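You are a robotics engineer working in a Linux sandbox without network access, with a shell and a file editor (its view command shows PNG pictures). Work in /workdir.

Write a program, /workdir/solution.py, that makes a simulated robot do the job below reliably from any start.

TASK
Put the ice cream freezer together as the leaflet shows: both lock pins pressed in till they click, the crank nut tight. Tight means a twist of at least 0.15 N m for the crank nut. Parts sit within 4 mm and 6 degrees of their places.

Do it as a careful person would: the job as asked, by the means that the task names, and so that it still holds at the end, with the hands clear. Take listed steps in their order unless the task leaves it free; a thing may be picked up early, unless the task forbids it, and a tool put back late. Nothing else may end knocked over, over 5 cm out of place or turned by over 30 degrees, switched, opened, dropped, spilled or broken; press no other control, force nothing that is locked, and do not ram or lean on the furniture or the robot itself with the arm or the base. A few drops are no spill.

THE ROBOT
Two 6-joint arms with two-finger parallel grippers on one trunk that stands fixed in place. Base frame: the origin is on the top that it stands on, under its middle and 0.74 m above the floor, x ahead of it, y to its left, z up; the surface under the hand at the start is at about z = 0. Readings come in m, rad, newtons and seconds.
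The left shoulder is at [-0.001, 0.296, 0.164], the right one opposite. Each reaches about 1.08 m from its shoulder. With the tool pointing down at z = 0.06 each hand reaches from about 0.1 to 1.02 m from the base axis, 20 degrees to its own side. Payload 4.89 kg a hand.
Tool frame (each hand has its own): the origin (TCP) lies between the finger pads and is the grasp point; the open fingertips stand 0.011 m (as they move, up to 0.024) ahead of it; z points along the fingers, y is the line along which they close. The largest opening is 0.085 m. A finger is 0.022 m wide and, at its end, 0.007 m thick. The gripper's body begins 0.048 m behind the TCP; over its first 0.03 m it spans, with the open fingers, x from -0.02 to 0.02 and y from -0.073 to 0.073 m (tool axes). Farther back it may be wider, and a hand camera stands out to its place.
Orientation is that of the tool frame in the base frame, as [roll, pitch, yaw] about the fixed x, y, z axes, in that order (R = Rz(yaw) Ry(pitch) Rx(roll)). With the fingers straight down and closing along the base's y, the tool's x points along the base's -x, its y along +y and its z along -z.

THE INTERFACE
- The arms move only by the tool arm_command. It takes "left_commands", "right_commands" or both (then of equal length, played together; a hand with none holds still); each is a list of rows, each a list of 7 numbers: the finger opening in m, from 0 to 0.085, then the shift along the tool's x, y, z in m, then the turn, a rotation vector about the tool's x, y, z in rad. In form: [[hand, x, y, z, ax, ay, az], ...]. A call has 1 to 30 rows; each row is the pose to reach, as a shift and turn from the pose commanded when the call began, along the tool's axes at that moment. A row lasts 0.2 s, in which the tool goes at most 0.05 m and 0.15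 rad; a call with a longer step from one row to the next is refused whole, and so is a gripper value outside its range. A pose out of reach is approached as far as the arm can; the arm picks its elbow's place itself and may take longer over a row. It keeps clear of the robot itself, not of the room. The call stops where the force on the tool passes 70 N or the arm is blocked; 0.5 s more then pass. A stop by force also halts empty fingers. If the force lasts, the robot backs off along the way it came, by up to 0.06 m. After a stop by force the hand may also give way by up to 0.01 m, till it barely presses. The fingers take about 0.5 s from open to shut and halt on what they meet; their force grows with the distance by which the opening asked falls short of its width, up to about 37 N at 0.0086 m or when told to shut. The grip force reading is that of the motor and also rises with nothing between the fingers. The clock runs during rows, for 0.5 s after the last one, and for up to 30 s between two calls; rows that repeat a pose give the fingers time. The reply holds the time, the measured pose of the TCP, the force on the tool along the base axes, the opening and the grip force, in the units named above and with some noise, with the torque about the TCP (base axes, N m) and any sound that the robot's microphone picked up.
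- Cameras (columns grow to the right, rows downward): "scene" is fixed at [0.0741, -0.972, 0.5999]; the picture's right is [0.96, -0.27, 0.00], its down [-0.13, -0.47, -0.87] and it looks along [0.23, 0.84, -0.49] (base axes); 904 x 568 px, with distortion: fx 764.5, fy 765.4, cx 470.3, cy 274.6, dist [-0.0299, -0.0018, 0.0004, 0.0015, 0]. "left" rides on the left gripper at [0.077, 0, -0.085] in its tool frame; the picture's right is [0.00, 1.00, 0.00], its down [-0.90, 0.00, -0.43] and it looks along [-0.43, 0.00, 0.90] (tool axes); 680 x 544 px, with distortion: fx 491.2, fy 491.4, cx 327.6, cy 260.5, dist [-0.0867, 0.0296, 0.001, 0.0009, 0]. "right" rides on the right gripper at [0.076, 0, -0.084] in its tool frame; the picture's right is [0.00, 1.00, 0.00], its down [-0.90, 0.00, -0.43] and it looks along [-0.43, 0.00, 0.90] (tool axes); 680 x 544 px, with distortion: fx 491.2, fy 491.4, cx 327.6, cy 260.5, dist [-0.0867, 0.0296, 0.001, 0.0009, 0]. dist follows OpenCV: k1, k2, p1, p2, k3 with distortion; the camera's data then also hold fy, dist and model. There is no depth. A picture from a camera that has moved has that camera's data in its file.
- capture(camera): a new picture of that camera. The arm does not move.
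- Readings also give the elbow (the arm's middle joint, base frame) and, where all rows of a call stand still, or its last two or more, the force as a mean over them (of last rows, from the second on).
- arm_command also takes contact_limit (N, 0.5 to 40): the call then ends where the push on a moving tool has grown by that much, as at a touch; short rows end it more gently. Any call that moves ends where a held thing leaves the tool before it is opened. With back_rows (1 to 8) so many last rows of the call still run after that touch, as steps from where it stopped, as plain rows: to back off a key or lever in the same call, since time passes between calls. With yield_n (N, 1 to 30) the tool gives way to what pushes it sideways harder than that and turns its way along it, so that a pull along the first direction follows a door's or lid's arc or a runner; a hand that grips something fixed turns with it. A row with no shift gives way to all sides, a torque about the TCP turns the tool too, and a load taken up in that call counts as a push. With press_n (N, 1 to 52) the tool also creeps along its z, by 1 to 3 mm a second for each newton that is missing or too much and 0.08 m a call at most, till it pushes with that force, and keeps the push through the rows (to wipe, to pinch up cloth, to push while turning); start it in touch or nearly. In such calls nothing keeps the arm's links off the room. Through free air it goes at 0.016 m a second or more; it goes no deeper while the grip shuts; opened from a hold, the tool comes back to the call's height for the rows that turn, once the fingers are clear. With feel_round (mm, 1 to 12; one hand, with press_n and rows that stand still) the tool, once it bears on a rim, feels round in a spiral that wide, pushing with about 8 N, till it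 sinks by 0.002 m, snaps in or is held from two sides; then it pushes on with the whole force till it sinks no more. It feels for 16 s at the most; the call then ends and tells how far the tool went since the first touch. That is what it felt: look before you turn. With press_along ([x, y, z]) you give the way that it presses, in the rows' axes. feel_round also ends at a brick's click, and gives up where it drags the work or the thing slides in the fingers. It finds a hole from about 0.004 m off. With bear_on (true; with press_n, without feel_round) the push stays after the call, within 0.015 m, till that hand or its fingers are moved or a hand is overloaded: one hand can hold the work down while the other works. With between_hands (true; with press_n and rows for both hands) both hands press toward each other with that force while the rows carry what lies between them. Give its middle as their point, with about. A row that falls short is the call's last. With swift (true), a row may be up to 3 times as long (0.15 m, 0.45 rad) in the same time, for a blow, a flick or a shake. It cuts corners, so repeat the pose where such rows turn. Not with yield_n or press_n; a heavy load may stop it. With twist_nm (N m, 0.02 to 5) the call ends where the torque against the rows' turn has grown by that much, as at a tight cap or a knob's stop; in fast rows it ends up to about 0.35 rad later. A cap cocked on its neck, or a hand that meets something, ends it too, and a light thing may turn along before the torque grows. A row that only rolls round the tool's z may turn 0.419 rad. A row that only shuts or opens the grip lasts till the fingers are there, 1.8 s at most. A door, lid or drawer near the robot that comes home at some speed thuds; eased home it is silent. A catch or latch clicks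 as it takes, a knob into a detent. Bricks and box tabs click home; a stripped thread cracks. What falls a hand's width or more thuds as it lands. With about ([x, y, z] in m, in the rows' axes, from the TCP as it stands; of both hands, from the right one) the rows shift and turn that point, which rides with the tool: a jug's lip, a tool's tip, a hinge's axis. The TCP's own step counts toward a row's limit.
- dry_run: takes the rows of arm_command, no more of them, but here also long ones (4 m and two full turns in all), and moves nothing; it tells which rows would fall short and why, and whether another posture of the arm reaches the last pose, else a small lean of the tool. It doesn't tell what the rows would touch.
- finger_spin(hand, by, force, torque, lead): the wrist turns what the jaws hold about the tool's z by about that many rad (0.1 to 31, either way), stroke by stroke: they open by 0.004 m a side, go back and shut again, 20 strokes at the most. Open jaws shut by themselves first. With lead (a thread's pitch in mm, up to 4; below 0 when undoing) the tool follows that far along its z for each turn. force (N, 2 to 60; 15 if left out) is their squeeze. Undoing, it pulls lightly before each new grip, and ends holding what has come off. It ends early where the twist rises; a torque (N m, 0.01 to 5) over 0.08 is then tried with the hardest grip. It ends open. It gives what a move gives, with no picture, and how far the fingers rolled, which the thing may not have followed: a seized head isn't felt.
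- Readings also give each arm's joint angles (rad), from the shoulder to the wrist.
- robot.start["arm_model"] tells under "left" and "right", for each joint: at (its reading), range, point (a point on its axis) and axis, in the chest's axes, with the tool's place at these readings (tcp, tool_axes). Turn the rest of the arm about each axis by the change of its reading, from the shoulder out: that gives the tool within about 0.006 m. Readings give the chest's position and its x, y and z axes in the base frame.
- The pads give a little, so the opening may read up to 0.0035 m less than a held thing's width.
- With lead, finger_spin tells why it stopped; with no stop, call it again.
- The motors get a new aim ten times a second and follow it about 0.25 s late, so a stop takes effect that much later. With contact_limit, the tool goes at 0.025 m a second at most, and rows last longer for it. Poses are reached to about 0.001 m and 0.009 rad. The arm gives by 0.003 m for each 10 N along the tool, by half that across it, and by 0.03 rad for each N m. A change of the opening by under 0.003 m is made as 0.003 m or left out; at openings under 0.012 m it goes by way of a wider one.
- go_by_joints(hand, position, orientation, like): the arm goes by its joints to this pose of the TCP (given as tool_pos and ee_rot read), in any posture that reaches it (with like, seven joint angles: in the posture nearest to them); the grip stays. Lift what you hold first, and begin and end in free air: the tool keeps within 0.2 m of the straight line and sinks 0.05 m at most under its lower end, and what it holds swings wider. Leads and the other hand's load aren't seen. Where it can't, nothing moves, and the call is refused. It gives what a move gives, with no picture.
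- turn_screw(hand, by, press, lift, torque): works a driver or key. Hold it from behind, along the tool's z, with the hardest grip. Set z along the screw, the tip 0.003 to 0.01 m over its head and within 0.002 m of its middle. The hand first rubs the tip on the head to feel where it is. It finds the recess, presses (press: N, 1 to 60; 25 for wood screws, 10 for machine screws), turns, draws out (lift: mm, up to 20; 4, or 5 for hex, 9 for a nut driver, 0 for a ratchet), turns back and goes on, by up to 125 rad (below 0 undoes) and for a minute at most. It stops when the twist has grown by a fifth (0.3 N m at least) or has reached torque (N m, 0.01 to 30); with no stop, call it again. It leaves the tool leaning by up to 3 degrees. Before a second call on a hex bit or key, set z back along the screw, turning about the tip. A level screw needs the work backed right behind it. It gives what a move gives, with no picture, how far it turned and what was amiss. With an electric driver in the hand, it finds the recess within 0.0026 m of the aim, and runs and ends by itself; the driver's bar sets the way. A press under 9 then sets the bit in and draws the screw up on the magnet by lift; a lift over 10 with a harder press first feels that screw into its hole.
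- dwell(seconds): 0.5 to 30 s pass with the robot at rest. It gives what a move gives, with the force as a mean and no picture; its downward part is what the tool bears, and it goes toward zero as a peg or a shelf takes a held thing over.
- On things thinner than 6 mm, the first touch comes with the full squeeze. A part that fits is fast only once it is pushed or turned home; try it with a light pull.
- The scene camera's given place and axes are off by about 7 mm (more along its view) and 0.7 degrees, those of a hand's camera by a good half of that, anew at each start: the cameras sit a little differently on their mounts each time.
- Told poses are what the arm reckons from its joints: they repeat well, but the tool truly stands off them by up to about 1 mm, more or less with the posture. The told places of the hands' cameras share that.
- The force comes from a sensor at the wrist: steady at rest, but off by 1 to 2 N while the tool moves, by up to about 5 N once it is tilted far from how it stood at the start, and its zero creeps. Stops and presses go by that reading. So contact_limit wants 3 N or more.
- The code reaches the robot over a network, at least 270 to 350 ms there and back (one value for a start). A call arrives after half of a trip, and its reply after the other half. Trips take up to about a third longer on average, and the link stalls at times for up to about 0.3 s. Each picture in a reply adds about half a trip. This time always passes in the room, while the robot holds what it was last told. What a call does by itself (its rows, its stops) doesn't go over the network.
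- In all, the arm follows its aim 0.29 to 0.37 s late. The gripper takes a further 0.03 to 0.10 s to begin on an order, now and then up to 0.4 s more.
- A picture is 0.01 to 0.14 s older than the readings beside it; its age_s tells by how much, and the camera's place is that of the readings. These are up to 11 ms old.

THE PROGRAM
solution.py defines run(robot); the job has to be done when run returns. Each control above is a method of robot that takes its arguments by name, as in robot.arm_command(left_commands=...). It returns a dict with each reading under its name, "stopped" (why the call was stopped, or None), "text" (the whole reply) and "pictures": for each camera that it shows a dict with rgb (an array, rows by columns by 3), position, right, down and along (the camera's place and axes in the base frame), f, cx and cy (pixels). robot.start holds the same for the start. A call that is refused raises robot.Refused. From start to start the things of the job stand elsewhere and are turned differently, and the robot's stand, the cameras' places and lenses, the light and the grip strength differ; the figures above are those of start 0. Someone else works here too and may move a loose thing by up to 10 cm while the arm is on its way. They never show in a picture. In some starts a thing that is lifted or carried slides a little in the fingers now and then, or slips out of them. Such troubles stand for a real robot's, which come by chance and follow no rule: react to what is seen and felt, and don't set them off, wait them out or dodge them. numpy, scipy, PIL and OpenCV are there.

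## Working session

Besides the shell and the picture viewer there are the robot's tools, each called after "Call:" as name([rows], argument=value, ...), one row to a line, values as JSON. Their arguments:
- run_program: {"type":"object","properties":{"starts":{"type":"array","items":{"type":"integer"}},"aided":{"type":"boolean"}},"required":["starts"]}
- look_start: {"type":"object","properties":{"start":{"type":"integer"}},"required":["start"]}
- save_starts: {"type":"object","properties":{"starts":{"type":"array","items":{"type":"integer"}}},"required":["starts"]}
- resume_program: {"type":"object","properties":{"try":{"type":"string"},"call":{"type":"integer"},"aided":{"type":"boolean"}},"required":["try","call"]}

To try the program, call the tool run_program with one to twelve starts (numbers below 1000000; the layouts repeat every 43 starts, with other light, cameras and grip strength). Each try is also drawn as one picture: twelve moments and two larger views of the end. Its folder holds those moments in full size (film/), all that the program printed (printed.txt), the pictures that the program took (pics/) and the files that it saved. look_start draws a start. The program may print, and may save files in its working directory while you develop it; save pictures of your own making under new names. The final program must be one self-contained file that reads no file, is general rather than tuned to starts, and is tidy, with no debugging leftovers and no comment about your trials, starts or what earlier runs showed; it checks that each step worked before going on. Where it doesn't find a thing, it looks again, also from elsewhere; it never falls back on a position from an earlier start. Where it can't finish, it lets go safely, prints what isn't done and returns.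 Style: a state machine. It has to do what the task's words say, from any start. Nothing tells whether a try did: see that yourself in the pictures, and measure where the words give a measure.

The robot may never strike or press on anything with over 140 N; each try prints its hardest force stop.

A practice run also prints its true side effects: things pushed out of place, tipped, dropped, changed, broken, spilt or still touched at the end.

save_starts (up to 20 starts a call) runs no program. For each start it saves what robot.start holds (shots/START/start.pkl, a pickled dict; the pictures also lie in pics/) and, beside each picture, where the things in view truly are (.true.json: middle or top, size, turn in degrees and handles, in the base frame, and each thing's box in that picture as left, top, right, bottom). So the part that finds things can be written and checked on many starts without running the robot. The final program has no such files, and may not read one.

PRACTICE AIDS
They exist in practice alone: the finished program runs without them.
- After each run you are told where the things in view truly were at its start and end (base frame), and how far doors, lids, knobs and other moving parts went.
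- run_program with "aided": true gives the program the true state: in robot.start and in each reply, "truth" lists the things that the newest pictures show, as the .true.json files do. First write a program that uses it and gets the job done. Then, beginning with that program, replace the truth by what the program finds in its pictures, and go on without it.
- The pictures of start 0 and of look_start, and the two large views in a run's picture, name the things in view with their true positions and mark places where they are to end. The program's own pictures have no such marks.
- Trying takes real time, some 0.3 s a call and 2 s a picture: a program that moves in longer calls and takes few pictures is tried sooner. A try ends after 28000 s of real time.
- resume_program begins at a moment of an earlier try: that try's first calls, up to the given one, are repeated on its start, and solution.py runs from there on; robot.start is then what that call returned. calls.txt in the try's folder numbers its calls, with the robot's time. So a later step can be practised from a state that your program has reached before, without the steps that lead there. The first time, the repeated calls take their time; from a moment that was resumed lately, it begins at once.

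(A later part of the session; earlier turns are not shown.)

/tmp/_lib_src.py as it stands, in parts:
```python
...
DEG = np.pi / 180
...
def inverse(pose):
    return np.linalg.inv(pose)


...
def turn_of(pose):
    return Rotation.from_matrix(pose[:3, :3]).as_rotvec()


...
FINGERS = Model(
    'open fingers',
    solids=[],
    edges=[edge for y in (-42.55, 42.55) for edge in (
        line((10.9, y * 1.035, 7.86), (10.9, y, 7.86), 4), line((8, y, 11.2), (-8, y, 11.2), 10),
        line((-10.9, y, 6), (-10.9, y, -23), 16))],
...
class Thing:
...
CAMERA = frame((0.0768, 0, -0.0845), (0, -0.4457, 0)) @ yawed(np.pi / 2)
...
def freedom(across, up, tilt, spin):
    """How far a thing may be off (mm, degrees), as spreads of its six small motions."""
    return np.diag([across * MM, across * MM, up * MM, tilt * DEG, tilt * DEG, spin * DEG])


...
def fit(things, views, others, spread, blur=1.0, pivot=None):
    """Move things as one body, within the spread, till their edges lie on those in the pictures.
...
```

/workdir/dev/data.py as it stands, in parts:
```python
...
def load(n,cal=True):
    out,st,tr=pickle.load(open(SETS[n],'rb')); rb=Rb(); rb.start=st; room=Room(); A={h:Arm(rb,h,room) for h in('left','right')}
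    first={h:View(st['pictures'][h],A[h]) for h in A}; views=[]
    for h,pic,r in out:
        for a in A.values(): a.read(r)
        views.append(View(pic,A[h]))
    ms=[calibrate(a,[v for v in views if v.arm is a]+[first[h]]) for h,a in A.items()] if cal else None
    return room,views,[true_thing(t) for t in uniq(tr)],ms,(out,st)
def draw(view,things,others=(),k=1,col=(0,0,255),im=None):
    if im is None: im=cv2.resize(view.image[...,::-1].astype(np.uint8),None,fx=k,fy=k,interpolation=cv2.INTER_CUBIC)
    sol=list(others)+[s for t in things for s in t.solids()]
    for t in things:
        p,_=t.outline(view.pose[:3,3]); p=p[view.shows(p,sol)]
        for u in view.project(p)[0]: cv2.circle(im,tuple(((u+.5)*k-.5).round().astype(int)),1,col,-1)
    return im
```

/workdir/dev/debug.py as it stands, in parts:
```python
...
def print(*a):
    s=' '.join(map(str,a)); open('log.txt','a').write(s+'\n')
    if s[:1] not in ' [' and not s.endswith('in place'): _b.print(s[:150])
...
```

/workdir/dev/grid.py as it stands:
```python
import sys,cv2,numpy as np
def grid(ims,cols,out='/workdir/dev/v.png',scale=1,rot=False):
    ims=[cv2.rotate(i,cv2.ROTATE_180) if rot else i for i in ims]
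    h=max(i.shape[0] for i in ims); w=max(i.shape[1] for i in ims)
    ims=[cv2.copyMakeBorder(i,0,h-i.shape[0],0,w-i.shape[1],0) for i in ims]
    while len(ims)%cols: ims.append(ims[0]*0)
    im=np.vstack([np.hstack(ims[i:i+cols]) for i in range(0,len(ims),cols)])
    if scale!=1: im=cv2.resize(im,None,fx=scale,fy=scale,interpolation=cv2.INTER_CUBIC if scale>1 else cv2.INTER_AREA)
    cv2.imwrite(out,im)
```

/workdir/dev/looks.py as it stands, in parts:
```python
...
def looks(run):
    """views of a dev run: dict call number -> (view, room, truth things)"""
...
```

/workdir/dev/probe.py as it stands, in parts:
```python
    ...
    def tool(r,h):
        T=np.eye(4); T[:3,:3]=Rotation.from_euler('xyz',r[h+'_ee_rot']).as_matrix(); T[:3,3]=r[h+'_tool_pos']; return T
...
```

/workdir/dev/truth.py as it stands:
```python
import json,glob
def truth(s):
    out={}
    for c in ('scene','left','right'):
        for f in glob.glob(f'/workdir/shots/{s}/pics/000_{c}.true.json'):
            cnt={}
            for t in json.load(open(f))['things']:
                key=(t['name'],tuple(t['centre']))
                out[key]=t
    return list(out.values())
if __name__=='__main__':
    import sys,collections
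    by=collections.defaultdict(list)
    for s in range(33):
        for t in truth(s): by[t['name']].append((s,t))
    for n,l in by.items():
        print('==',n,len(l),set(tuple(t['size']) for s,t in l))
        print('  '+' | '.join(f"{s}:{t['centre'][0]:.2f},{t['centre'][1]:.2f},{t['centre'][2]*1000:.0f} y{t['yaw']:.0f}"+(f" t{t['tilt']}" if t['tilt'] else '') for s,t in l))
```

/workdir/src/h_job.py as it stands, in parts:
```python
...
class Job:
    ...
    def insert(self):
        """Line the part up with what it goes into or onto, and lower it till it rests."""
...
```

Call:
run_program(starts=[47,52,60,62,63,66,72,74,92,99,104,112], aided=true)

```text
start 47: the program ran to its end; ended at 1064 s after 629 calls; force stops 0; side effects: none; picture: runs/050_start47/film.png
truly, at the start (base frame, m): freezer tub middle [0.221, 0.005, 0.094], turned 178.0 degrees; cream can middle [0.502, 0.215, 0.064], turned -64.0 degrees; dasher middle [0.3, 0.391, 0.104], turned -154.0 degrees; can lid middle [0.112, 0.186, 0.015], turned -33.0 degrees; freezer bridge middle [0.508, -0.111, 0.009], turned -91.0 degrees; bearing bush middle [0.568, -0.207, 0.012], turned -16.0 degrees; freezer crank middle [0.122, -0.15, 0.026], turned 22.0 degrees; lock pin middle [0.232, -0.327, 0.011], turned -140.0 degrees; lock pin middle [0.223, -0.161, 0.011], turned 94.0 degrees; crank nut middle [0.298, -0.322, 0.012], turned -83.0 degrees; leaflet middle [0.683, 0.01, 0.133], turned -91.0 degrees; pin holder middle [0.375, -0.23, 0.015], turned -90.0 degrees
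truly, at the end (base frame, m): freezer tub middle [0.221, 0.005, 0.094], turned 178.0 degrees; cream can middle [0.221, 0.004, 0.08], turned -106.0 degrees; can lid middle [0.222, 0.005, 0.15], turned -55.0 degrees; freezer bridge middle [0.221, 0.005, 0.185], turned 178.0 degrees; bearing bush middle [0.221, 0.005, 0.192], turned 132.0 degrees; freezer crank middle [0.244, -0.024, 0.231], turned -54.0 degrees; lock pin middle [0.121, 0.009, 0.186], turned 37.0 degrees; lock pin middle [0.321, 0.002, 0.186], turned 11.0 degrees; crank nut middle [0.222, 0.005, 0.231], turned -57.0 degrees
crank nut: tightened with 0.30 N m
The freezer is put together.

start 52: the program ran to its end; ended at 1258 s after 766 calls; force stops 0; side effects: none; picture: runs/050_start52/film.png
truly, at the start (base frame, m): freezer tub middle [0.375, -0.129, 0.094], turned 89.0 degrees; cream can middle [0.43, 0.079, 0.064], turned 86.0 degrees; dasher middle [0.482, 0.267, 0.104], turned 174.0 degrees; can lid middle [0.244, 0.117, 0.015], turned 27.0 degrees; freezer bridge middle [0.51, -0.378, 0.009], turned -97.0 degrees; bearing bush middle [0.385, -0.566, 0.012], turned -96.0 degrees; freezer crank middle [0.192, -0.149, 0.026], turned 105.0 degrees; lock pin middle [0.298, -0.37, 0.011], turned -46.0 degrees; lock pin middle [0.191, -0.276, 0.011], turned 13.0 degrees; crank nut middle [0.156, -0.53, 0.012], turned -178.0 degrees; leaflet middle [0.67, -0.095, 0.133], turned -90.0 degrees
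truly, at the end (base frame, m): freezer tub middle [0.374, -0.129, 0.094], turned 89.0 degrees; cream can middle [0.375, -0.129, 0.08], turned 55.0 degrees; can lid middle [0.376, -0.13, 0.15], turned 56.0 degrees; freezer bridge middle [0.375, -0.13, 0.185], turned -91.0 degrees; bearing bush middle [0.376, -0.129, 0.192], turned -27.0 degrees; freezer crank middle [0.405, -0.107, 0.231], turned 37.0 degrees; lock pin middle [0.376, -0.029, 0.186], turned 166.0 degrees; lock pin middle [0.373, -0.229, 0.186], turned 53.0 degrees; crank nut middle [0.376, -0.129, 0.231], turned 52.0 degrees
INSERT: the lock pin slipped out of the fingers
SET_DOWN: the lock pin slipped out of the fingers
crank nut: tightened with 0.31 N m
The freezer is put together.

start 60: the program ran to its end; ended at 949 s after 580 calls; force stops 0; side effects: none; picture: runs/050_start60/film.png
truly, at the start (base frame, m): freezer tub middle [0.222, 0.094, 0.094], turned -65.0 degrees; cream can middle [0.44, 0.208, 0.064], turned -65.0 degrees; dasher middle [0.459, 0.426, 0.104], turned 20.0 degrees; freezer bridge middle [0.447, -0.205, 0.009], turned -87.0 degrees; bearing bush middle [0.522, -0.139, 0.012], turned -129.0 degrees; freezer crank middle [0.232, -0.232, 0.026], turned 121.0 degrees; lock pin middle [0.439, -0.052, 0.011], turned -165.0 degrees; lock pin middle [0.264, -0.409, 0.011], turned 121.0 degrees; crank nut middle [0.288, -0.146, 0.012], turned 39.0 degrees; leaflet middle [0.65, 0.168, 0.133], turned -97.0 degrees
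truly, at the end (base frame, m): freezer tub middle [0.222, 0.094, 0.094], turned -65.0 degrees; cream can middle [0.222, 0.093, 0.08], turned -94.0 degrees; can lid middle [0.222, 0.094, 0.15], turned -27.0 degrees; freezer bridge middle [0.222, 0.094, 0.185], turned 115.0 degrees; bearing bush middle [0.222, 0.095, 0.192], turned -54.0 degrees; freezer crank middle [0.205, 0.062, 0.231], turned -118.0 degrees; lock pin middle [0.264, 0.003, 0.186], turned -145.0 degrees; lock pin middle [0.18, 0.185, 0.186], turned -57.0 degrees; crank nut middle [0.222, 0.094, 0.231], turned 24.0 degrees
crank nut: tightened with 0.35 N m
The freezer is put together.

start 62: the program ran to its end; ended at 971 s after 605 calls; force stops 0; side effects: none; picture: runs/050_start62/film.png
truly, at the start (base frame, m): freezer tub middle [0.341, 0.048, 0.094], turned 135.0 degrees; cream can middle [0.498, 0.135, 0.064], turned -51.0 degrees; dasher middle [0.378, 0.211, 0.104], turned 9.0 degrees; can lid middle [0.293, 0.181, 0.015], turned 86.0 degrees; freezer bridge middle [0.476, -0.46, 0.009], turned -99.0 degrees; bearing bush middle [0.439, -0.499, 0.013], turned 12.0 degrees; freezer crank middle [0.395, -0.182, 0.026], turned 109.0 degrees; lock pin middle [0.405, -0.074, 0.011], turned -72.0 degrees; lock pin middle [0.6, -0.468, 0.011], turned 41.0 degrees; crank nut middle [0.306, -0.285, 0.012], turned 96.0 degrees; leaflet middle [0.681, -0.146, 0.133], turned -89.0 degrees; pin holder middle [0.375, -0.43, 0.015], turned -90.0 degrees
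truly, at the end (base frame, m): freezer tub middle [0.341, 0.048, 0.094], turned 135.0 degrees; cream can middle [0.342, 0.049, 0.08], turned -78.0 degrees; dasher middle [0.34, 0.05, 0.124], turned -28.0 degrees; can lid middle [0.341, 0.05, 0.15], turned 101.0 degrees; freezer bridge middle [0.341, 0.049, 0.185], turned -45.0 degrees; bearing bush middle [0.341, 0.05, 0.192], turned -168.0 degrees; freezer crank middle [0.345, 0.086, 0.231], turned 82.0 degrees; lock pin middle [0.412, -0.022, 0.186], turned -77.0 degrees; lock pin middle [0.27, 0.119, 0.186], turned -164.0 degrees; crank nut middle [0.34, 0.05, 0.231], turned 120.0 degrees
crank nut: tightened with 0.32 N m
The freezer is put together.

start 63: the program ran to its end; ended at 1064 s after 647 calls; force stops 0; side effects: none; picture: runs/050_start63/film.png
truly, at the start (base frame, m): freezer tub middle [0.267, 0.03, 0.094], turned 67.0 degrees; cream can middle [0.488, 0.234, 0.064], turned -56.0 degrees; dasher middle [0.493, 0.06, 0.104], turned -99.0 degrees; freezer bridge middle [0.543, -0.373, 0.009], turned 111.0 degrees; bearing bush middle [0.354, -0.326, 0.013], turned 113.0 degrees; freezer crank middle [0.226, -0.252, 0.026], turned 74.0 degrees; lock pin middle [0.438, -0.032, 0.011], turned -105.0 degrees; lock pin middle [0.284, -0.352, 0.011], turned 14.0 degrees; crank nut middle [0.229, -0.363, 0.012], turned 169.0 degrees; leaflet middle [0.683, 0.032, 0.133], turned -89.0 degrees; pin holder middle [0.379, -0.27, 0.015], turned -70.0 degrees
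truly, at the end (base frame, m): freezer tub middle [0.267, 0.03, 0.094], turned 67.0 degrees; cream can middle [0.268, 0.031, 0.08], turned -110.0 degrees; can lid middle [0.267, 0.03, 0.15], turned -47.0 degrees; freezer bridge middle [0.267, 0.031, 0.185], turned -113.0 degrees; bearing bush middle [0.267, 0.03, 0.192], turned -176.0 degrees; freezer crank middle [0.303, 0.04, 0.231], turned 14.0 degrees; lock pin middle [0.307, 0.121, 0.186], turned -113.0 degrees; lock pin middle [0.228, -0.062, 0.186], turned -126.0 degrees; crank nut middle [0.267, 0.031, 0.231], turned 152.0 degrees
crank nut: tightened with 0.33 N m
The freezer is put together.

start 66: the program ran to its end; ended at 1015 s after 638 calls; force stops 0; side effects: none; picture: runs/050_start66/film.png
truly, at the start (base frame, m): freezer tub middle [0.396, 0.015, 0.094], turned -80.0 degrees; cream can middle [0.431, 0.266, 0.064], turned 40.0 degrees; dasher middle [0.586, 0.361, 0.104], turned -58.0 degrees; freezer bridge middle [0.482, -0.323, 0.009], turned -90.0 degrees; bearing bush middle [0.301, -0.194, 0.012], turned -93.0 degrees; freezer crank middle [0.372, -0.432, 0.026], turned 149.0 degrees; lock pin middle [0.418, -0.301, 0.011], turned 75.0 degrees; lock pin middle [0.607, -0.282, 0.011], turned 1.0 degrees; crank nut middle [0.251, -0.439, 0.012], turned 98.0 degrees; leaflet middle [0.668, 0.019, 0.133], turned -87.0 degrees; pin holder middle [0.375, -0.23, 0.015], turned -90.0 degrees
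truly, at the end (base frame, m): freezer tub middle [0.396, 0.015, 0.094], turned -80.0 degrees; cream can middle [0.396, 0.015, 0.08], turned 20.0 degrees; can lid middle [0.397, 0.015, 0.15], turned 129.0 degrees; freezer bridge middle [0.397, 0.014, 0.185], turned -80.0 degrees; bearing bush middle [0.397, 0.015, 0.192], turned -72.0 degrees; freezer crank middle [0.373, -0.013, 0.231], turned -133.0 degrees; lock pin middle [0.414, -0.083, 0.186], turned -85.0 degrees; lock pin middle [0.378, 0.113, 0.186], turned 121.0 degrees; crank nut middle [0.398, 0.014, 0.231], turned -71.0 degrees
PICK: the fingers do not hold the lock pin
PICK: the left arm would fall short
crank nut: tightened with 0.29 N m
The freezer is put together.

start 72: the program ran to its end; ended at 1178 s after 678 calls; force stops 0; side effects: none; picture: runs/050_start72/film.png
truly, at the start (base frame, m): freezer tub middle [0.366, 0.028, 0.094], turned -90.0 degrees; cream can middle [0.159, 0.135, 0.064], turned 125.0 degrees; dasher middle [0.406, 0.236, 0.104], turned 65.0 degrees; can lid middle [0.236, 0.318, 0.015], turned 144.0 degrees; freezer bridge middle [0.525, -0.309, 0.009], turned -120.0 degrees; bearing bush middle [0.206, -0.36, 0.012], turned -44.0 degrees; freezer crank middle [0.206, -0.27, 0.026], turned 154.0 degrees; lock pin middle [0.536, -0.075, 0.011], turned -27.0 degrees; lock pin middle [0.509, 0.009, 0.011], turned -4.0 degrees; crank nut middle [0.286, -0.154, 0.012], turned -140.0 degrees; leaflet middle [0.694, 0.062, 0.133], turned -90.0 degrees; pin holder middle [0.375, -0.23, 0.015], turned -90.0 degrees
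truly, at the end (base frame, m): freezer tub middle [0.366, 0.028, 0.094], turned -90.0 degrees; cream can middle [0.367, 0.028, 0.08], turned 114.0 degrees; dasher middle [0.366, 0.029, 0.124], turned 26.0 degrees; can lid middle [0.367, 0.029, 0.15], turned 113.0 degrees; freezer bridge middle [0.366, 0.028, 0.185], turned -90.0 degrees; bearing bush middle [0.366, 0.029, 0.192], turned -54.0 degrees; freezer crank middle [0.396, 0.051, 0.231], turned 36.0 degrees; lock pin middle [0.366, 0.128, 0.186], turned 142.0 degrees; lock pin middle [0.367, -0.072, 0.186], turned -102.0 degrees; crank nut middle [0.366, 0.029, 0.231], turned -147.0 degrees
PICK: the fingers do not hold the lock pin
crank nut: tightened with 0.32 N m
The freezer is put together.

start 74: the program ran to its end; ended at 1557 s after 614 calls; force stops 0; side effects: none; picture: runs/050_start74/film.png
truly, at the start (base frame, m): freezer tub middle [0.315, 0.024, 0.094], turned -86.0 degrees; cream can middle [0.425, 0.269, 0.064], turned -165.0 degrees; dasher middle [0.431, 0.429, 0.104], turned 137.0 degrees; can lid middle [0.214, 0.266, 0.015], turned -148.0 degrees; freezer bridge middle [0.499, -0.257, 0.009], turned -101.0 degrees; bearing bush middle [0.554, -0.302, 0.012], turned 94.0 degrees; freezer crank middle [0.213, -0.166, 0.026], turned 4.0 degrees; lock pin middle [0.221, -0.419, 0.011], turned -168.0 degrees; lock pin middle [0.379, -0.426, 0.011], turned 30.0 degrees; crank nut middle [0.286, -0.255, 0.012], turned 18.0 degrees; leaflet middle [0.648, 0.107, 0.133], turned -102.0 degrees; pin holder middle [0.375, -0.23, 0.015], turned -90.0 degrees
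truly, at the end (base frame, m): freezer tub middle [0.315, 0.024, 0.094], turned -86.0 degrees; cream can middle [0.425, 0.269, 0.064], turned -165.0 degrees; dasher middle [0.431, 0.429, 0.104], turned 137.0 degrees; can lid middle [0.214, 0.266, 0.015], turned -148.0 degrees; freezer bridge middle [0.499, -0.257, 0.009], turned -101.0 degrees; bearing bush middle [0.554, -0.302, 0.012], turned 94.0 degrees; freezer crank middle [0.213, -0.166, 0.026], turned 4.0 degrees; lock pin middle [0.221, -0.419, 0.011], turned -168.0 degrees; lock pin middle [0.379, -0.426, 0.011], turned 30.0 degrees; crank nut middle [0.286, -0.255, 0.012], turned 18.0 degrees
not found: leaflet, tub, dasher
not found: leaflet, tub, cream can
SURVEY: the tub is not found
not found: leaflet, dasher
not found: tub
SURVEY: the tub is not found
not found: leaflet, cream can
not found: tub
SURVEY: the tub is not found
not found: leaflet, cream can
not found: leaflet, cream can, dasher
CHOOSE: the cream can is not found
not found: leaflet, cream can
not found: tub
SURVEY: the tub is not found
not found: leaflet
not found: cream can, dasher
CHOOSE: the cream can is not found
not found: tub
not found: tub
SURVEY: the tub is not found
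not found: leaflet, cream can, dasher
not found: cream can
CHOOSE: the cream can is not found
not found: cream can, dasher
not found: cream can, dasher
CHOOSE: the cream can is not found
not found: tub
not found: tub
SURVEY: the tub is not found
not found: leaflet, cream can
not found: tub
SURVEY: the tub is not found
not found: leaflet, cream can
not found: cream can
CHOOSE: the cream can is not found
Not done: cream can, dasher, lid, bridge, lock pin, lock pin, bush, crank, crank nut

start 92: the program ran to its end; ended at 1289 s after 733 calls; force stops 0; side effects: none; picture: runs/050_start92/film.png
truly, at the start (base frame, m): freezer tub middle [0.3, 0.128, 0.094], turned 169.0 degrees; cream can middle [0.49, 0.333, 0.064], turned 72.0 degrees; dasher middle [0.443, 0.488, 0.104], turned 64.0 degrees; can lid middle [0.227, 0.319, 0.015], turned -103.0 degrees; freezer bridge middle [0.137, -0.212, 0.009], turned -167.0 degrees; bearing bush middle [0.147, -0.258, 0.012], turned -36.0 degrees; freezer crank middle [0.182, -0.074, 0.026], turned 15.0 degrees; lock pin middle [0.299, -0.276, 0.011], turned 17.0 degrees; lock pin middle [0.488, 0.05, 0.011], turned 89.0 degrees; crank nut middle [0.16, -0.314, 0.012], turned 79.0 degrees; pin holder middle [0.375, -0.13, 0.015], turned -90.0 degrees; leaflet middle [0.693, 0.161, 0.133], turned -89.0 degrees
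truly, at the end (base frame, m): freezer tub middle [0.3, 0.128, 0.094], turned 169.0 degrees; cream can middle [0.301, 0.127, 0.08], turned 40.0 degrees; dasher middle [0.302, 0.128, 0.124], turned 6.0 degrees; can lid middle [0.301, 0.127, 0.15], turned -115.0 degrees; freezer bridge middle [0.301, 0.128, 0.185], turned -11.0 degrees; bearing bush middle [0.301, 0.128, 0.192], turned -77.0 degrees; freezer crank middle [0.318, 0.095, 0.231], turned -63.0 degrees; lock pin middle [0.398, 0.109, 0.186], turned -168.0 degrees; lock pin middle [0.202, 0.146, 0.186], turned 150.0 degrees; crank nut middle [0.302, 0.128, 0.231], turned 168.0 degrees
PICK: the fingers do not hold the lock pin
PICK: the fingers met something on their way to the lock pin
crank nut: tightened with 0.31 N m
The freezer is put together.

start 99: the program ran to its end; ended at 1076 s after 654 calls; force stops 0; side effects: none; picture: runs/050_start99/film.png
truly, at the start (base frame, m): freezer tub middle [0.288, 0.09, 0.094], turned -32.0 degrees; cream can middle [0.434, 0.322, 0.064], turned -14.0 degrees; dasher middle [0.257, 0.403, 0.104], turned -30.0 degrees; can lid middle [0.437, 0.473, 0.015], turned -125.0 degrees; freezer bridge middle [0.457, -0.216, 0.009], turned -79.0 degrees; bearing bush middle [0.168, -0.318, 0.012], turned -1.0 degrees; freezer crank middle [0.112, -0.103, 0.026], turned 150.0 degrees; lock pin middle [0.485, 0.12, 0.011], turned -40.0 degrees; lock pin middle [0.37, -0.357, 0.011], turned -68.0 degrees; crank nut middle [0.105, -0.197, 0.012], turned 170.0 degrees; leaflet middle [0.627, 0.114, 0.133], turned -90.0 degrees; pin holder middle [0.325, -0.18, 0.015], turned -90.0 degrees
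truly, at the end (base frame, m): freezer tub middle [0.288, 0.09, 0.094], turned -32.0 degrees; cream can middle [0.289, 0.089, 0.08], turned -65.0 degrees; can lid middle [0.289, 0.089, 0.15], turned 163.0 degrees; freezer bridge middle [0.289, 0.089, 0.185], turned -32.0 degrees; bearing bush middle [0.289, 0.089, 0.192], turned 166.0 degrees; freezer crank middle [0.293, 0.053, 0.231], turned -85.0 degrees; lock pin middle [0.373, 0.036, 0.186], turned -99.0 degrees; lock pin middle [0.203, 0.143, 0.186], turned -133.0 degrees; crank nut middle [0.29, 0.089, 0.231], turned 95.0 degrees
crank nut: tightened with 0.34 N m
The freezer is put together.

start 104: the program ran to its end; ended at 1208 s after 702 calls; force stops 0; side effects: none; picture: runs/050_start104/film.png
truly, at the start (base frame, m): freezer tub middle [0.235, -0.011, 0.094], turned 113.0 degrees; cream can middle [0.434, 0.119, 0.064], turned 95.0 degrees; dasher middle [0.414, 0.351, 0.104], turned -165.0 degrees; freezer bridge middle [0.548, -0.386, 0.009], turned 169.0 degrees; bearing bush middle [0.413, -0.282, 0.012], turned -158.0 degrees; freezer crank middle [0.231, -0.221, 0.026], turned -180.0 degrees; lock pin middle [0.413, -0.082, 0.011], turned -36.0 degrees; lock pin middle [0.246, -0.379, 0.011], turned -48.0 degrees; crank nut middle [0.231, -0.277, 0.012], turned -130.0 degrees; leaflet middle [0.64, -0.019, 0.133], turned -92.0 degrees; pin holder middle [0.367, -0.332, 0.015], turned -92.0 degrees
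truly, at the end (base frame, m): freezer tub middle [0.235, -0.011, 0.094], turned 113.0 degrees; cream can middle [0.236, -0.011, 0.08], turned 68.0 degrees; can lid middle [0.235, -0.01, 0.15], turned 53.0 degrees; freezer bridge middle [0.235, -0.011, 0.185], turned -68.0 degrees; bearing bush middle [0.235, -0.01, 0.192], turned -106.0 degrees; freezer crank middle [0.254, 0.022, 0.231], turned 59.0 degrees; lock pin middle [0.196, 0.081, 0.186], turned -176.0 degrees; lock pin middle [0.273, -0.103, 0.186], turned -134.0 degrees; crank nut middle [0.235, -0.01, 0.231], turned -148.0 degrees
PICK: the fingers do not hold the lock pin
PICK: the left arm cannot reach its goal
crank nut: tightened with 0.29 N m
The freezer is put together.

start 112: the program ran to its end; ended at 1219 s after 734 calls; force stops 0; side effects: none; picture: runs/050_start112/film.png
truly, at the start (base frame, m): freezer tub middle [0.405, 0.013, 0.094], turned -82.0 degrees; cream can middle [0.439, 0.206, 0.064], turned 173.0 degrees; dasher middle [0.514, 0.398, 0.104], turned 67.0 degrees; can lid middle [0.186, 0.16, 0.015], turned -8.0 degrees; freezer bridge middle [0.534, -0.291, 0.009], turned -172.0 degrees; bearing bush middle [0.291, -0.41, 0.012], turned 119.0 degrees; freezer crank middle [0.16, 0.032, 0.026], turned 149.0 degrees; lock pin middle [0.289, -0.255, 0.011], turned 88.0 degrees; lock pin middle [0.14, -0.289, 0.011], turned 76.0 degrees; crank nut middle [0.087, -0.146, 0.012], turned -52.0 degrees; pin holder middle [0.375, -0.23, 0.015], turned -90.0 degrees; leaflet middle [0.676, 0.064, 0.133], turned -94.0 degrees
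truly, at the end (base frame, m): freezer tub middle [0.405, 0.013, 0.094], turned -82.0 degrees; cream can middle [0.405, 0.012, 0.08], turned 152.0 degrees; can lid middle [0.406, 0.012, 0.15], turned -11.0 degrees; freezer bridge middle [0.406, 0.012, 0.185], turned -82.0 degrees; bearing bush middle [0.406, 0.011, 0.192], turned 158.0 degrees; freezer crank middle [0.381, -0.015, 0.231], turned -134.0 degrees; lock pin middle [0.39, 0.112, 0.186], turned -151.0 degrees; lock pin middle [0.42, -0.086, 0.186], turned -149.0 degrees; crank nut middle [0.406, 0.011, 0.231], turned -116.0 degrees
INSERT: the crank nut slipped out of the fingers
crank nut: tightened with 0.29 N m
The freezer is put together.
```

```bash
cd /workdir && ls runs/050_start74/pics | grep png | head -16; cat dev/data.py; cat > dev/x46.py <<'E'
import sys; sys.path.insert(0,'/workdir/dev')
from looks import *
for run in sys.argv[1:]:
    d=min(glob.glob(f"/workdir/runs/{run}*"),key=len); st,L=pickle.load(open(d+'/looks.pkl','rb'))
    M={l['arm']:l['mount'] for l in L}
    print(run,[(h,((inverse(CAMERA)@m)[:3,3]*1e3).round(1).tolist(),(turn_of(inverse(CAMERA)@m)/DEG).round(2).tolist()) for h,m in M.items()])
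E
python3 dev/x46.py $(ls runs | grep "^050\|^044\|^043")
```

```text
000_left.png
000_right.png
000_scene.png
008_left.png
012_left.png
015_left.png
022_right.png
026_right.png
029_right.png
036_left.png
040_left.png
045_left.png
048_left.png
055_right.png
059_right.png
063_right.png
import sys,time,glob; sys.path.insert(0,'/workdir/dev')
from fake import *
from grid import grid
from truth import truth
np.set_printoptions(precision=2,suppress=True,linewidth=160)
NAMES={'freezer tub':TUB,'cream can':CAN,'dasher':DASHER,'can lid':LID,'freezer bridge':BRIDGE,'bearing bush':BUSH,'lock pin':PIN,'freezer crank':CRANK,'crank nut':NUT,'leaflet':LEAFLET,'pin holder':HOLDER}
MID={TUB:93.5,CAN:64,DASHER:104,LID:15,BRIDGE:9,BUSH:11.5,PIN:-2.5,CRANK:26,NUT:12,LEAFLET:133,HOLDER:15}
def true_thing(t):
    m=NAMES[t['name']]; yaw=t['yaw']*DEG; tilt=t['tilt']*DEG
    if m is PIN and tilt>1: yaw+=np.pi
    if m is BUSH and 1<tilt<2: yaw+=np.pi
    P=shift(*t['centre'])@yawed(yaw)@pitched(tilt)@shift(-.0373*(m is CRANK),0,-MID[m]*MM)
    if t['tilt']==0: P[2,3]=t['foot_top_z'][0]
    return Thing(m,P)
def uniq(ts):
    out=[]
    for t in ts:
        if t['name'] in NAMES and not any(o['name']==t['name'] and np.linalg.norm(np.subtract(o['centre'],t['centre']))<.004 for o in out): out.append(t)
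    return out
SETS={int(f.split('start')[1].split('/')[0]):f for f in sorted(glob.glob('/workdir/runs/*/survey.pkl')) if '/023_' not in f}
class Rb: pass
def load(n,cal=True):
    out,st,tr=pickle.load(open(SETS[n],'rb')); rb=Rb(); rb.start=st; room=Room(); A={h:Arm(rb,h,room) for h in('left','right')}
    first={h:View(st['pictures'][h],A[h]) for h in A}; views=[]
    for h,pic,r in out:
        for a in A.values(): a.read(r)
        views.append(View(pic,A[h]))
    ms=[calibrate(a,[v for v in views if v.arm is a]+[first[h]]) for h,a in A.items()] if cal else None
    return room,views,[true_thing(t) for t in uniq(tr)],ms,(out,st)
def draw(view,things,others=(),k=1,col=(0,0,255),im=None):
    if im is None: im=cv2.resize(view.image[...,::-1].astype(np.uint8),None,fx=k,fy=k,interpolation=cv2.INTER_CUBIC)
    sol=list(others)+[s for t in things for s in t.solids()]
    for t in things:
        p,_=t.outline(view.pose[:3,3]); p=p[view.shows(p,sol)]
        for u in view.project(p)[0]: cv2.circle(im,tuple(((u+.5)*k-.5).round().astype(int)),1,col,-1)
    return im
043_start11 [('left', [-2.6, -6.8, -2.5], [0.09, -0.08, -0.12]), ('right', [-3.8, -5.4, -5.4], [-0.32, 0.19, 0.04])]
043_start12 [('left', [3.0, -4.2, 7.4], [-0.3, 0.07, 0.21]), ('right', [0.1, -0.9, -4.7], [-0.33, 0.1, -0.26])]
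043_start13 [('left', [2.1, -0.8, 6.9], [0.53, 0.08, -0.11]), ('right', [3.8, -0.2, 4.5], [0.13, 0.2, -0.13])]
043_start14 [('left', [-0.3, -3.5, 2.6], [0.21, 0.22, -0.36]), ('right', [0.8, 1.4, -1.0], [-0.15, 0.19, -0.06])]
043_start15 [('left', [0.8, -5.5, -6.4], [0.25, -0.18, -0.32]), ('right', [-0.2, -3.9, 8.7], [-0.54, -0.01, 0.23])]
043_start16 [('left', [0.2, -2.1, 6.8], [0.16, -0.07, -0.07]), ('right', [1.6, 0.8, 3.3], [0.02, 0.33, -0.28])]
043_start18 [('left', [4.2, -0.6, 3.7], [-0.14, 0.07, -0.0]), ('right', [2.3, -2.0, 0.2], [-0.08, 0.14, 0.01])]
043_start22 [('left', [-0.4, -1.4, -5.8], [-0.08, -0.01, -0.31]), ('right', [0.7, -0.2, 6.1], [0.2, 0.18, 0.26])]
044_start21 [('left', [0.6, 4.8, 0.8], [0.27, -0.22, 0.0]), ('right', [-2.4, -0.4, -4.5], [0.04, 0.29, -0.28])]
044_start26 [('left', [3.4, 0.6, 1.6], [-0.15, 0.4, -0.17]), ('right', [-4.5, -4.3, -2.2], [-0.27, 0.06, 0.22])]
044_start27 [('left', [3.0, 3.8, 5.4], [-0.25, 0.08, -0.08]), ('right', [-2.3, 0.8, -1.4], [0.16, -0.15, 0.0])]
044_start28 [('left', [-1.1, -6.2, 1.5], [-0.04, -0.06, 0.36]), ('right', [-1.2, 1.2, -1.3], [0.39, 0.16, 0.33])]
044_start29 [('left', [3.8, -0.4, 5.2], [0.2, 0.02, 0.08]), ('right', [-0.3, 0.1, 3.0], [0.44, -0.16, -0.12])]
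044_start30 [('left', [1.1, -3.2, 5.6], [0.08, 0.13, -0.2]), ('right', [0.4, -3.2, 2.0], [-0.26, 0.01, -0.32])]
044_start31 [('left', [1.4, -0.2, 13.4], [0.16, 0.04, -0.11]), ('right', [1.6, 3.7, 1.7], [0.01, 0.36, -0.36])]
044_start32 [('left', [-0.8, -0.5, 5.6], [0.02, 0.47, 0.04]), ('right', [-3.0, -1.4, 2.4], [-0.6, 0.21, -0.02])]
050_start104 [('left', [0.7, -0.0, -7.2], [0.31, 0.37, 0.14]), ('right', [3.1, -1.9, 1.6], [-0.1, 0.3, 0.06])]
050_start112 [('left', [5.0, -1.0, 3.8], [-0.07, 0.03, 0.03]), ('right', [-3.6, -1.3, -2.0], [-0.32, 0.11, -0.09])]
050_start47 [('left', [2.9, 2.2, -3.9], [0.19, 0.07, 0.06]), ('right', [0.5, -2.9, -4.1], [-0.7, -0.08, 0.14])]
050_start52 [('left', [1.3, 1.6, 8.4], [0.02, 0.23, 0.0]), ('right', [2.6, -1.4, 0.7], [0.14, 0.19, 0.26])]
050_start60 [('left', [-3.3, 5.1, 3.3], [-0.12, -0.23, -0.24]), ('right', [2.8, 0.2, -6.3], [-0.02, 0.02, 0.12])]
050_start62 [('left', [-0.3, -1.8, 3.8], [-0.21, -0.2, -0.22]), ('right', [-2.7, -0.9, 7.7], [-0.57, 0.66, -0.05])]
050_start63 [('left', [-6.2, -0.8, 0.8], [0.07, -0.13, -0.11]), ('right', [-3.3, -4.0, -5.1], [-0.26, 0.13, -0.16])]
050_start66 [('left', [1.3, -6.6, -7.7], [0.16, -0.6, -0.05]), ('right', [2.3, -4.5, 9.5], [-0.33, -0.09, -0.02])]
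050_start72 [('left', [0.8, 2.8, 3.7], [-0.22, 0.41, 0.01]), ('right', [-2.1, -0.5, -2.7], [0.55, -0.09, -0.11])]
050_start74 [('left', [-0.7, 2.3, -2.2], [-0.12, 0.07, 0.12]), ('right', [2.2, -6.1, 1.6], [0.12, 0.11, -0.17])]
050_start92 [('left', [-1.4, 4.9, -1.5], [0.19, 0.11, -0.06]), ('right', [-0.5, -1.9, 2.9], [0.1, 0.18, -0.4])]
050_start99 [('left', [-1.0, -1.4, -0.0], [-0.45, 0.37, 0.34]), ('right', [1.8, 1.3, -5.8], [0.2, 0.09, 0.27])]
```

```bash
cd /workdir && python3 - <<'E'
import cv2,glob,os,numpy as np
p=sorted(glob.glob('runs/050_start74/pics/*.png'),key=lambda f:int(os.path.basename(f).split('_')[0]))
print(p[:10])
ims=[cv2.imread(f) for f in p if 'scene' not in f][:8]
g=np.vstack([np.hstack(ims[i:i+4]) for i in (0,4)]); cv2.imwrite('dev/v.png',cv2.resize(g,None,fx=.6,fy=.6,interpolation=cv2.INTER_AREA))
E
```

```text
['runs/050_start74/pics/000_scene.png', 'runs/050_start74/pics/000_left.png', 'runs/050_start74/pics/000_right.png', 'runs/050_start74/pics/008_left.png', 'runs/050_start74/pics/012_left.png', 'runs/050_start74/pics/015_left.png', 'runs/050_start74/pics/022_right.png', 'runs/050_start74/pics/026_right.png', 'runs/050_start74/pics/029_right.png', 'runs/050_start74/pics/036_left.png']
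```

View /workdir/dev/v.png

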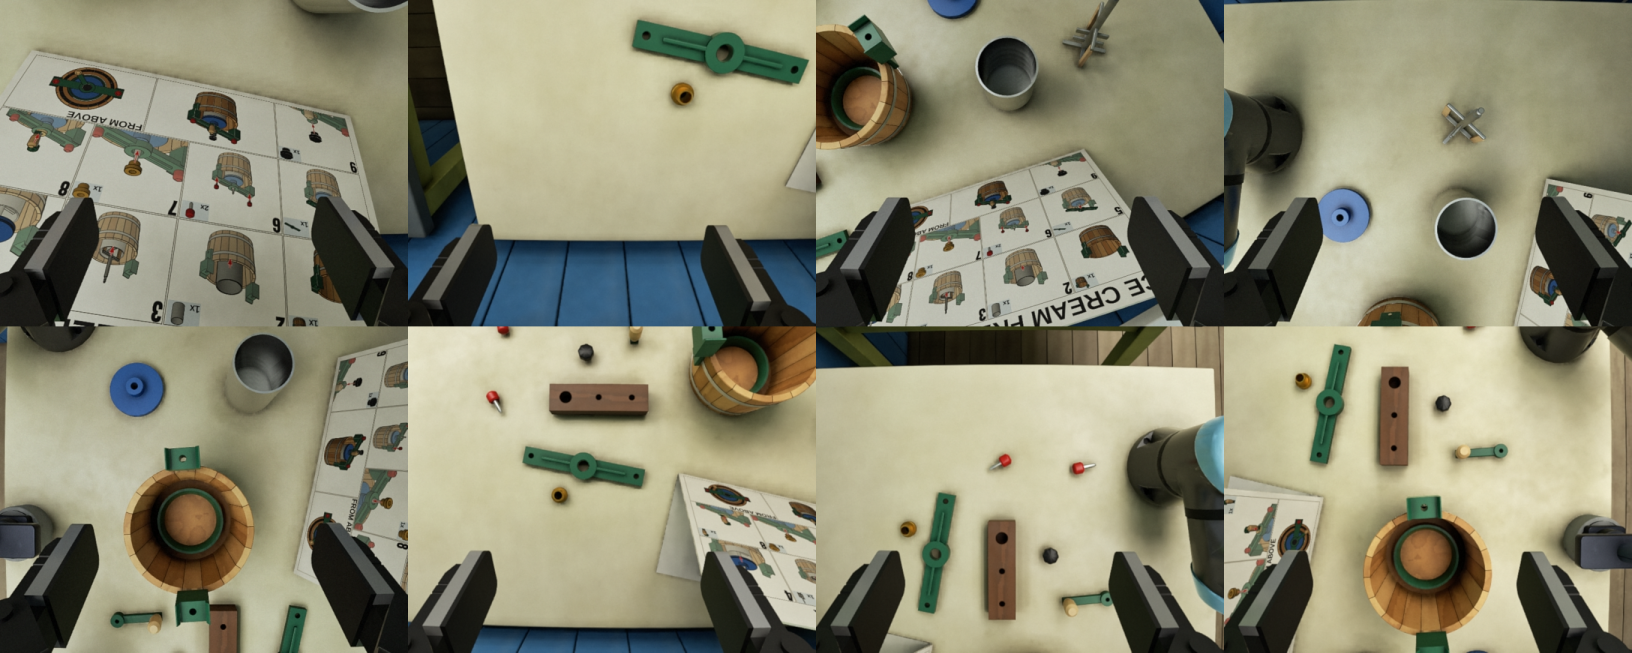

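```bash
cd /workdir && cat runs/050_start74/pics/000_left.json; echo; cat runs/050_start74/pics/000_right.json; echo; cat > dev/x47.py <<'E'
import sys; sys.path.insert(0,'/workdir/dev')
from looks import *
def calviews(run,h):
    V=looks(run); vs=[v for v in V.values() if v.arm.name==h][:3]
    d=os.path.dirname(vs[0].file); v0=copy.copy(vs[0]); v0.image=cv2.imread(f'{d}/000_{h}.png')[...,::-1].astype(np.float32)
    for v in vs: v.arm.mount=CAMERA
    return vs+[v0]
if __name__=='__main__':
  ims=[]
  for h in ('left','right'):
    vs=calviews(sys.argv[1],h); view=copy.copy(vs[0]); view.image=np.mean([o.image for o in vs],0); view.robot=[]; eye=view.pose
    for sp,blur in (((2.5,6,.5,.5),.35),((5,10,.7,.5),.7),((8,14,1,.7),1)):
        f=Thing(FINGERS,view.tool.copy()); m=fit([f],[view],[],np.kron(np.eye(2),eye[:3,:3])@freedom(*sp),blur)
        M=inverse(CAMERA)@inverse(f.pose)@eye; print(h,sp,m,M[:3,3]*1e3,turn_of(M)/DEG)
    im=draw(view,[Thing(FINGERS,view.tool.copy())],k=1); ims.append(draw(view,[f],k=1,col=(0,255,0),im=im))
  cv2.imwrite('/workdir/dev/v.png',np.hstack(ims))
E
export OMP_NUM_THREADS=1 OPENBLAS_NUM_THREADS=1; python3 dev/x47.py 050_start74
```

```text
{"position": [0.469, 0.1288, 0.3826], "right": [0.002, 1.0, -0.0009], "down": [0.9017, -0.0014, 0.4324], "along": [0.4324, -0.0017, -0.9017], "f": 491.2, "cx": 327.6, "cy": 260.5, "fy": 491.4, "dist": [-0.0867, 0.0296, 0.001, 0.0009, 0], "model": "radial", "age_s": 0.105}
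{"position": [0.4683, -0.4085, 0.3972], "right": [0.0013, 1.0, 0.0001], "down": [0.9022, -0.0012, 0.4314], "along": [0.4314, -0.0005, -0.9022], "f": 491.2, "cx": 327.6, "cy": 260.5, "fy": 491.4, "dist": [-0.0867, 0.0296, 0.001, 0.0009, 0], "model": "radial", "age_s": 0.117}
left (2.5, 6, 0.5, 0.5) Match(share=np.float64(0.5027363062532965), count=60) [-0.67  2.34 -2.19] [-0.12  0.07  0.12]
left (5, 10, 0.7, 0.5) Match(share=np.float64(0.9626415494545864), count=60) [-3.3   4.73  6.2 ] [-0.1   0.02  0.17]
left (8, 14, 1, 0.7) Match(share=np.float64(0.9742052421458226), count=60) [-3.3   4.73  6.2 ] [-0.1   0.02  0.17]
right (2.5, 6, 0.5, 0.5) Match(share=np.float64(0.9341122963634587), count=54) [ 2.2  -6.07  1.55] [ 0.12  0.11 -0.17]
right (5, 10, 0.7, 0.5) Match(share=np.float64(0.9711673809552422), count=54) [ 2.25 -6.11  1.57] [ 0.1   0.09 -0.16]
right (8, 14, 1, 0.7) Match(share=np.float64(0.9781451934775354), count=54) [ 2.25 -6.11  1.57] [ 0.1   0.09 -0.16]
```

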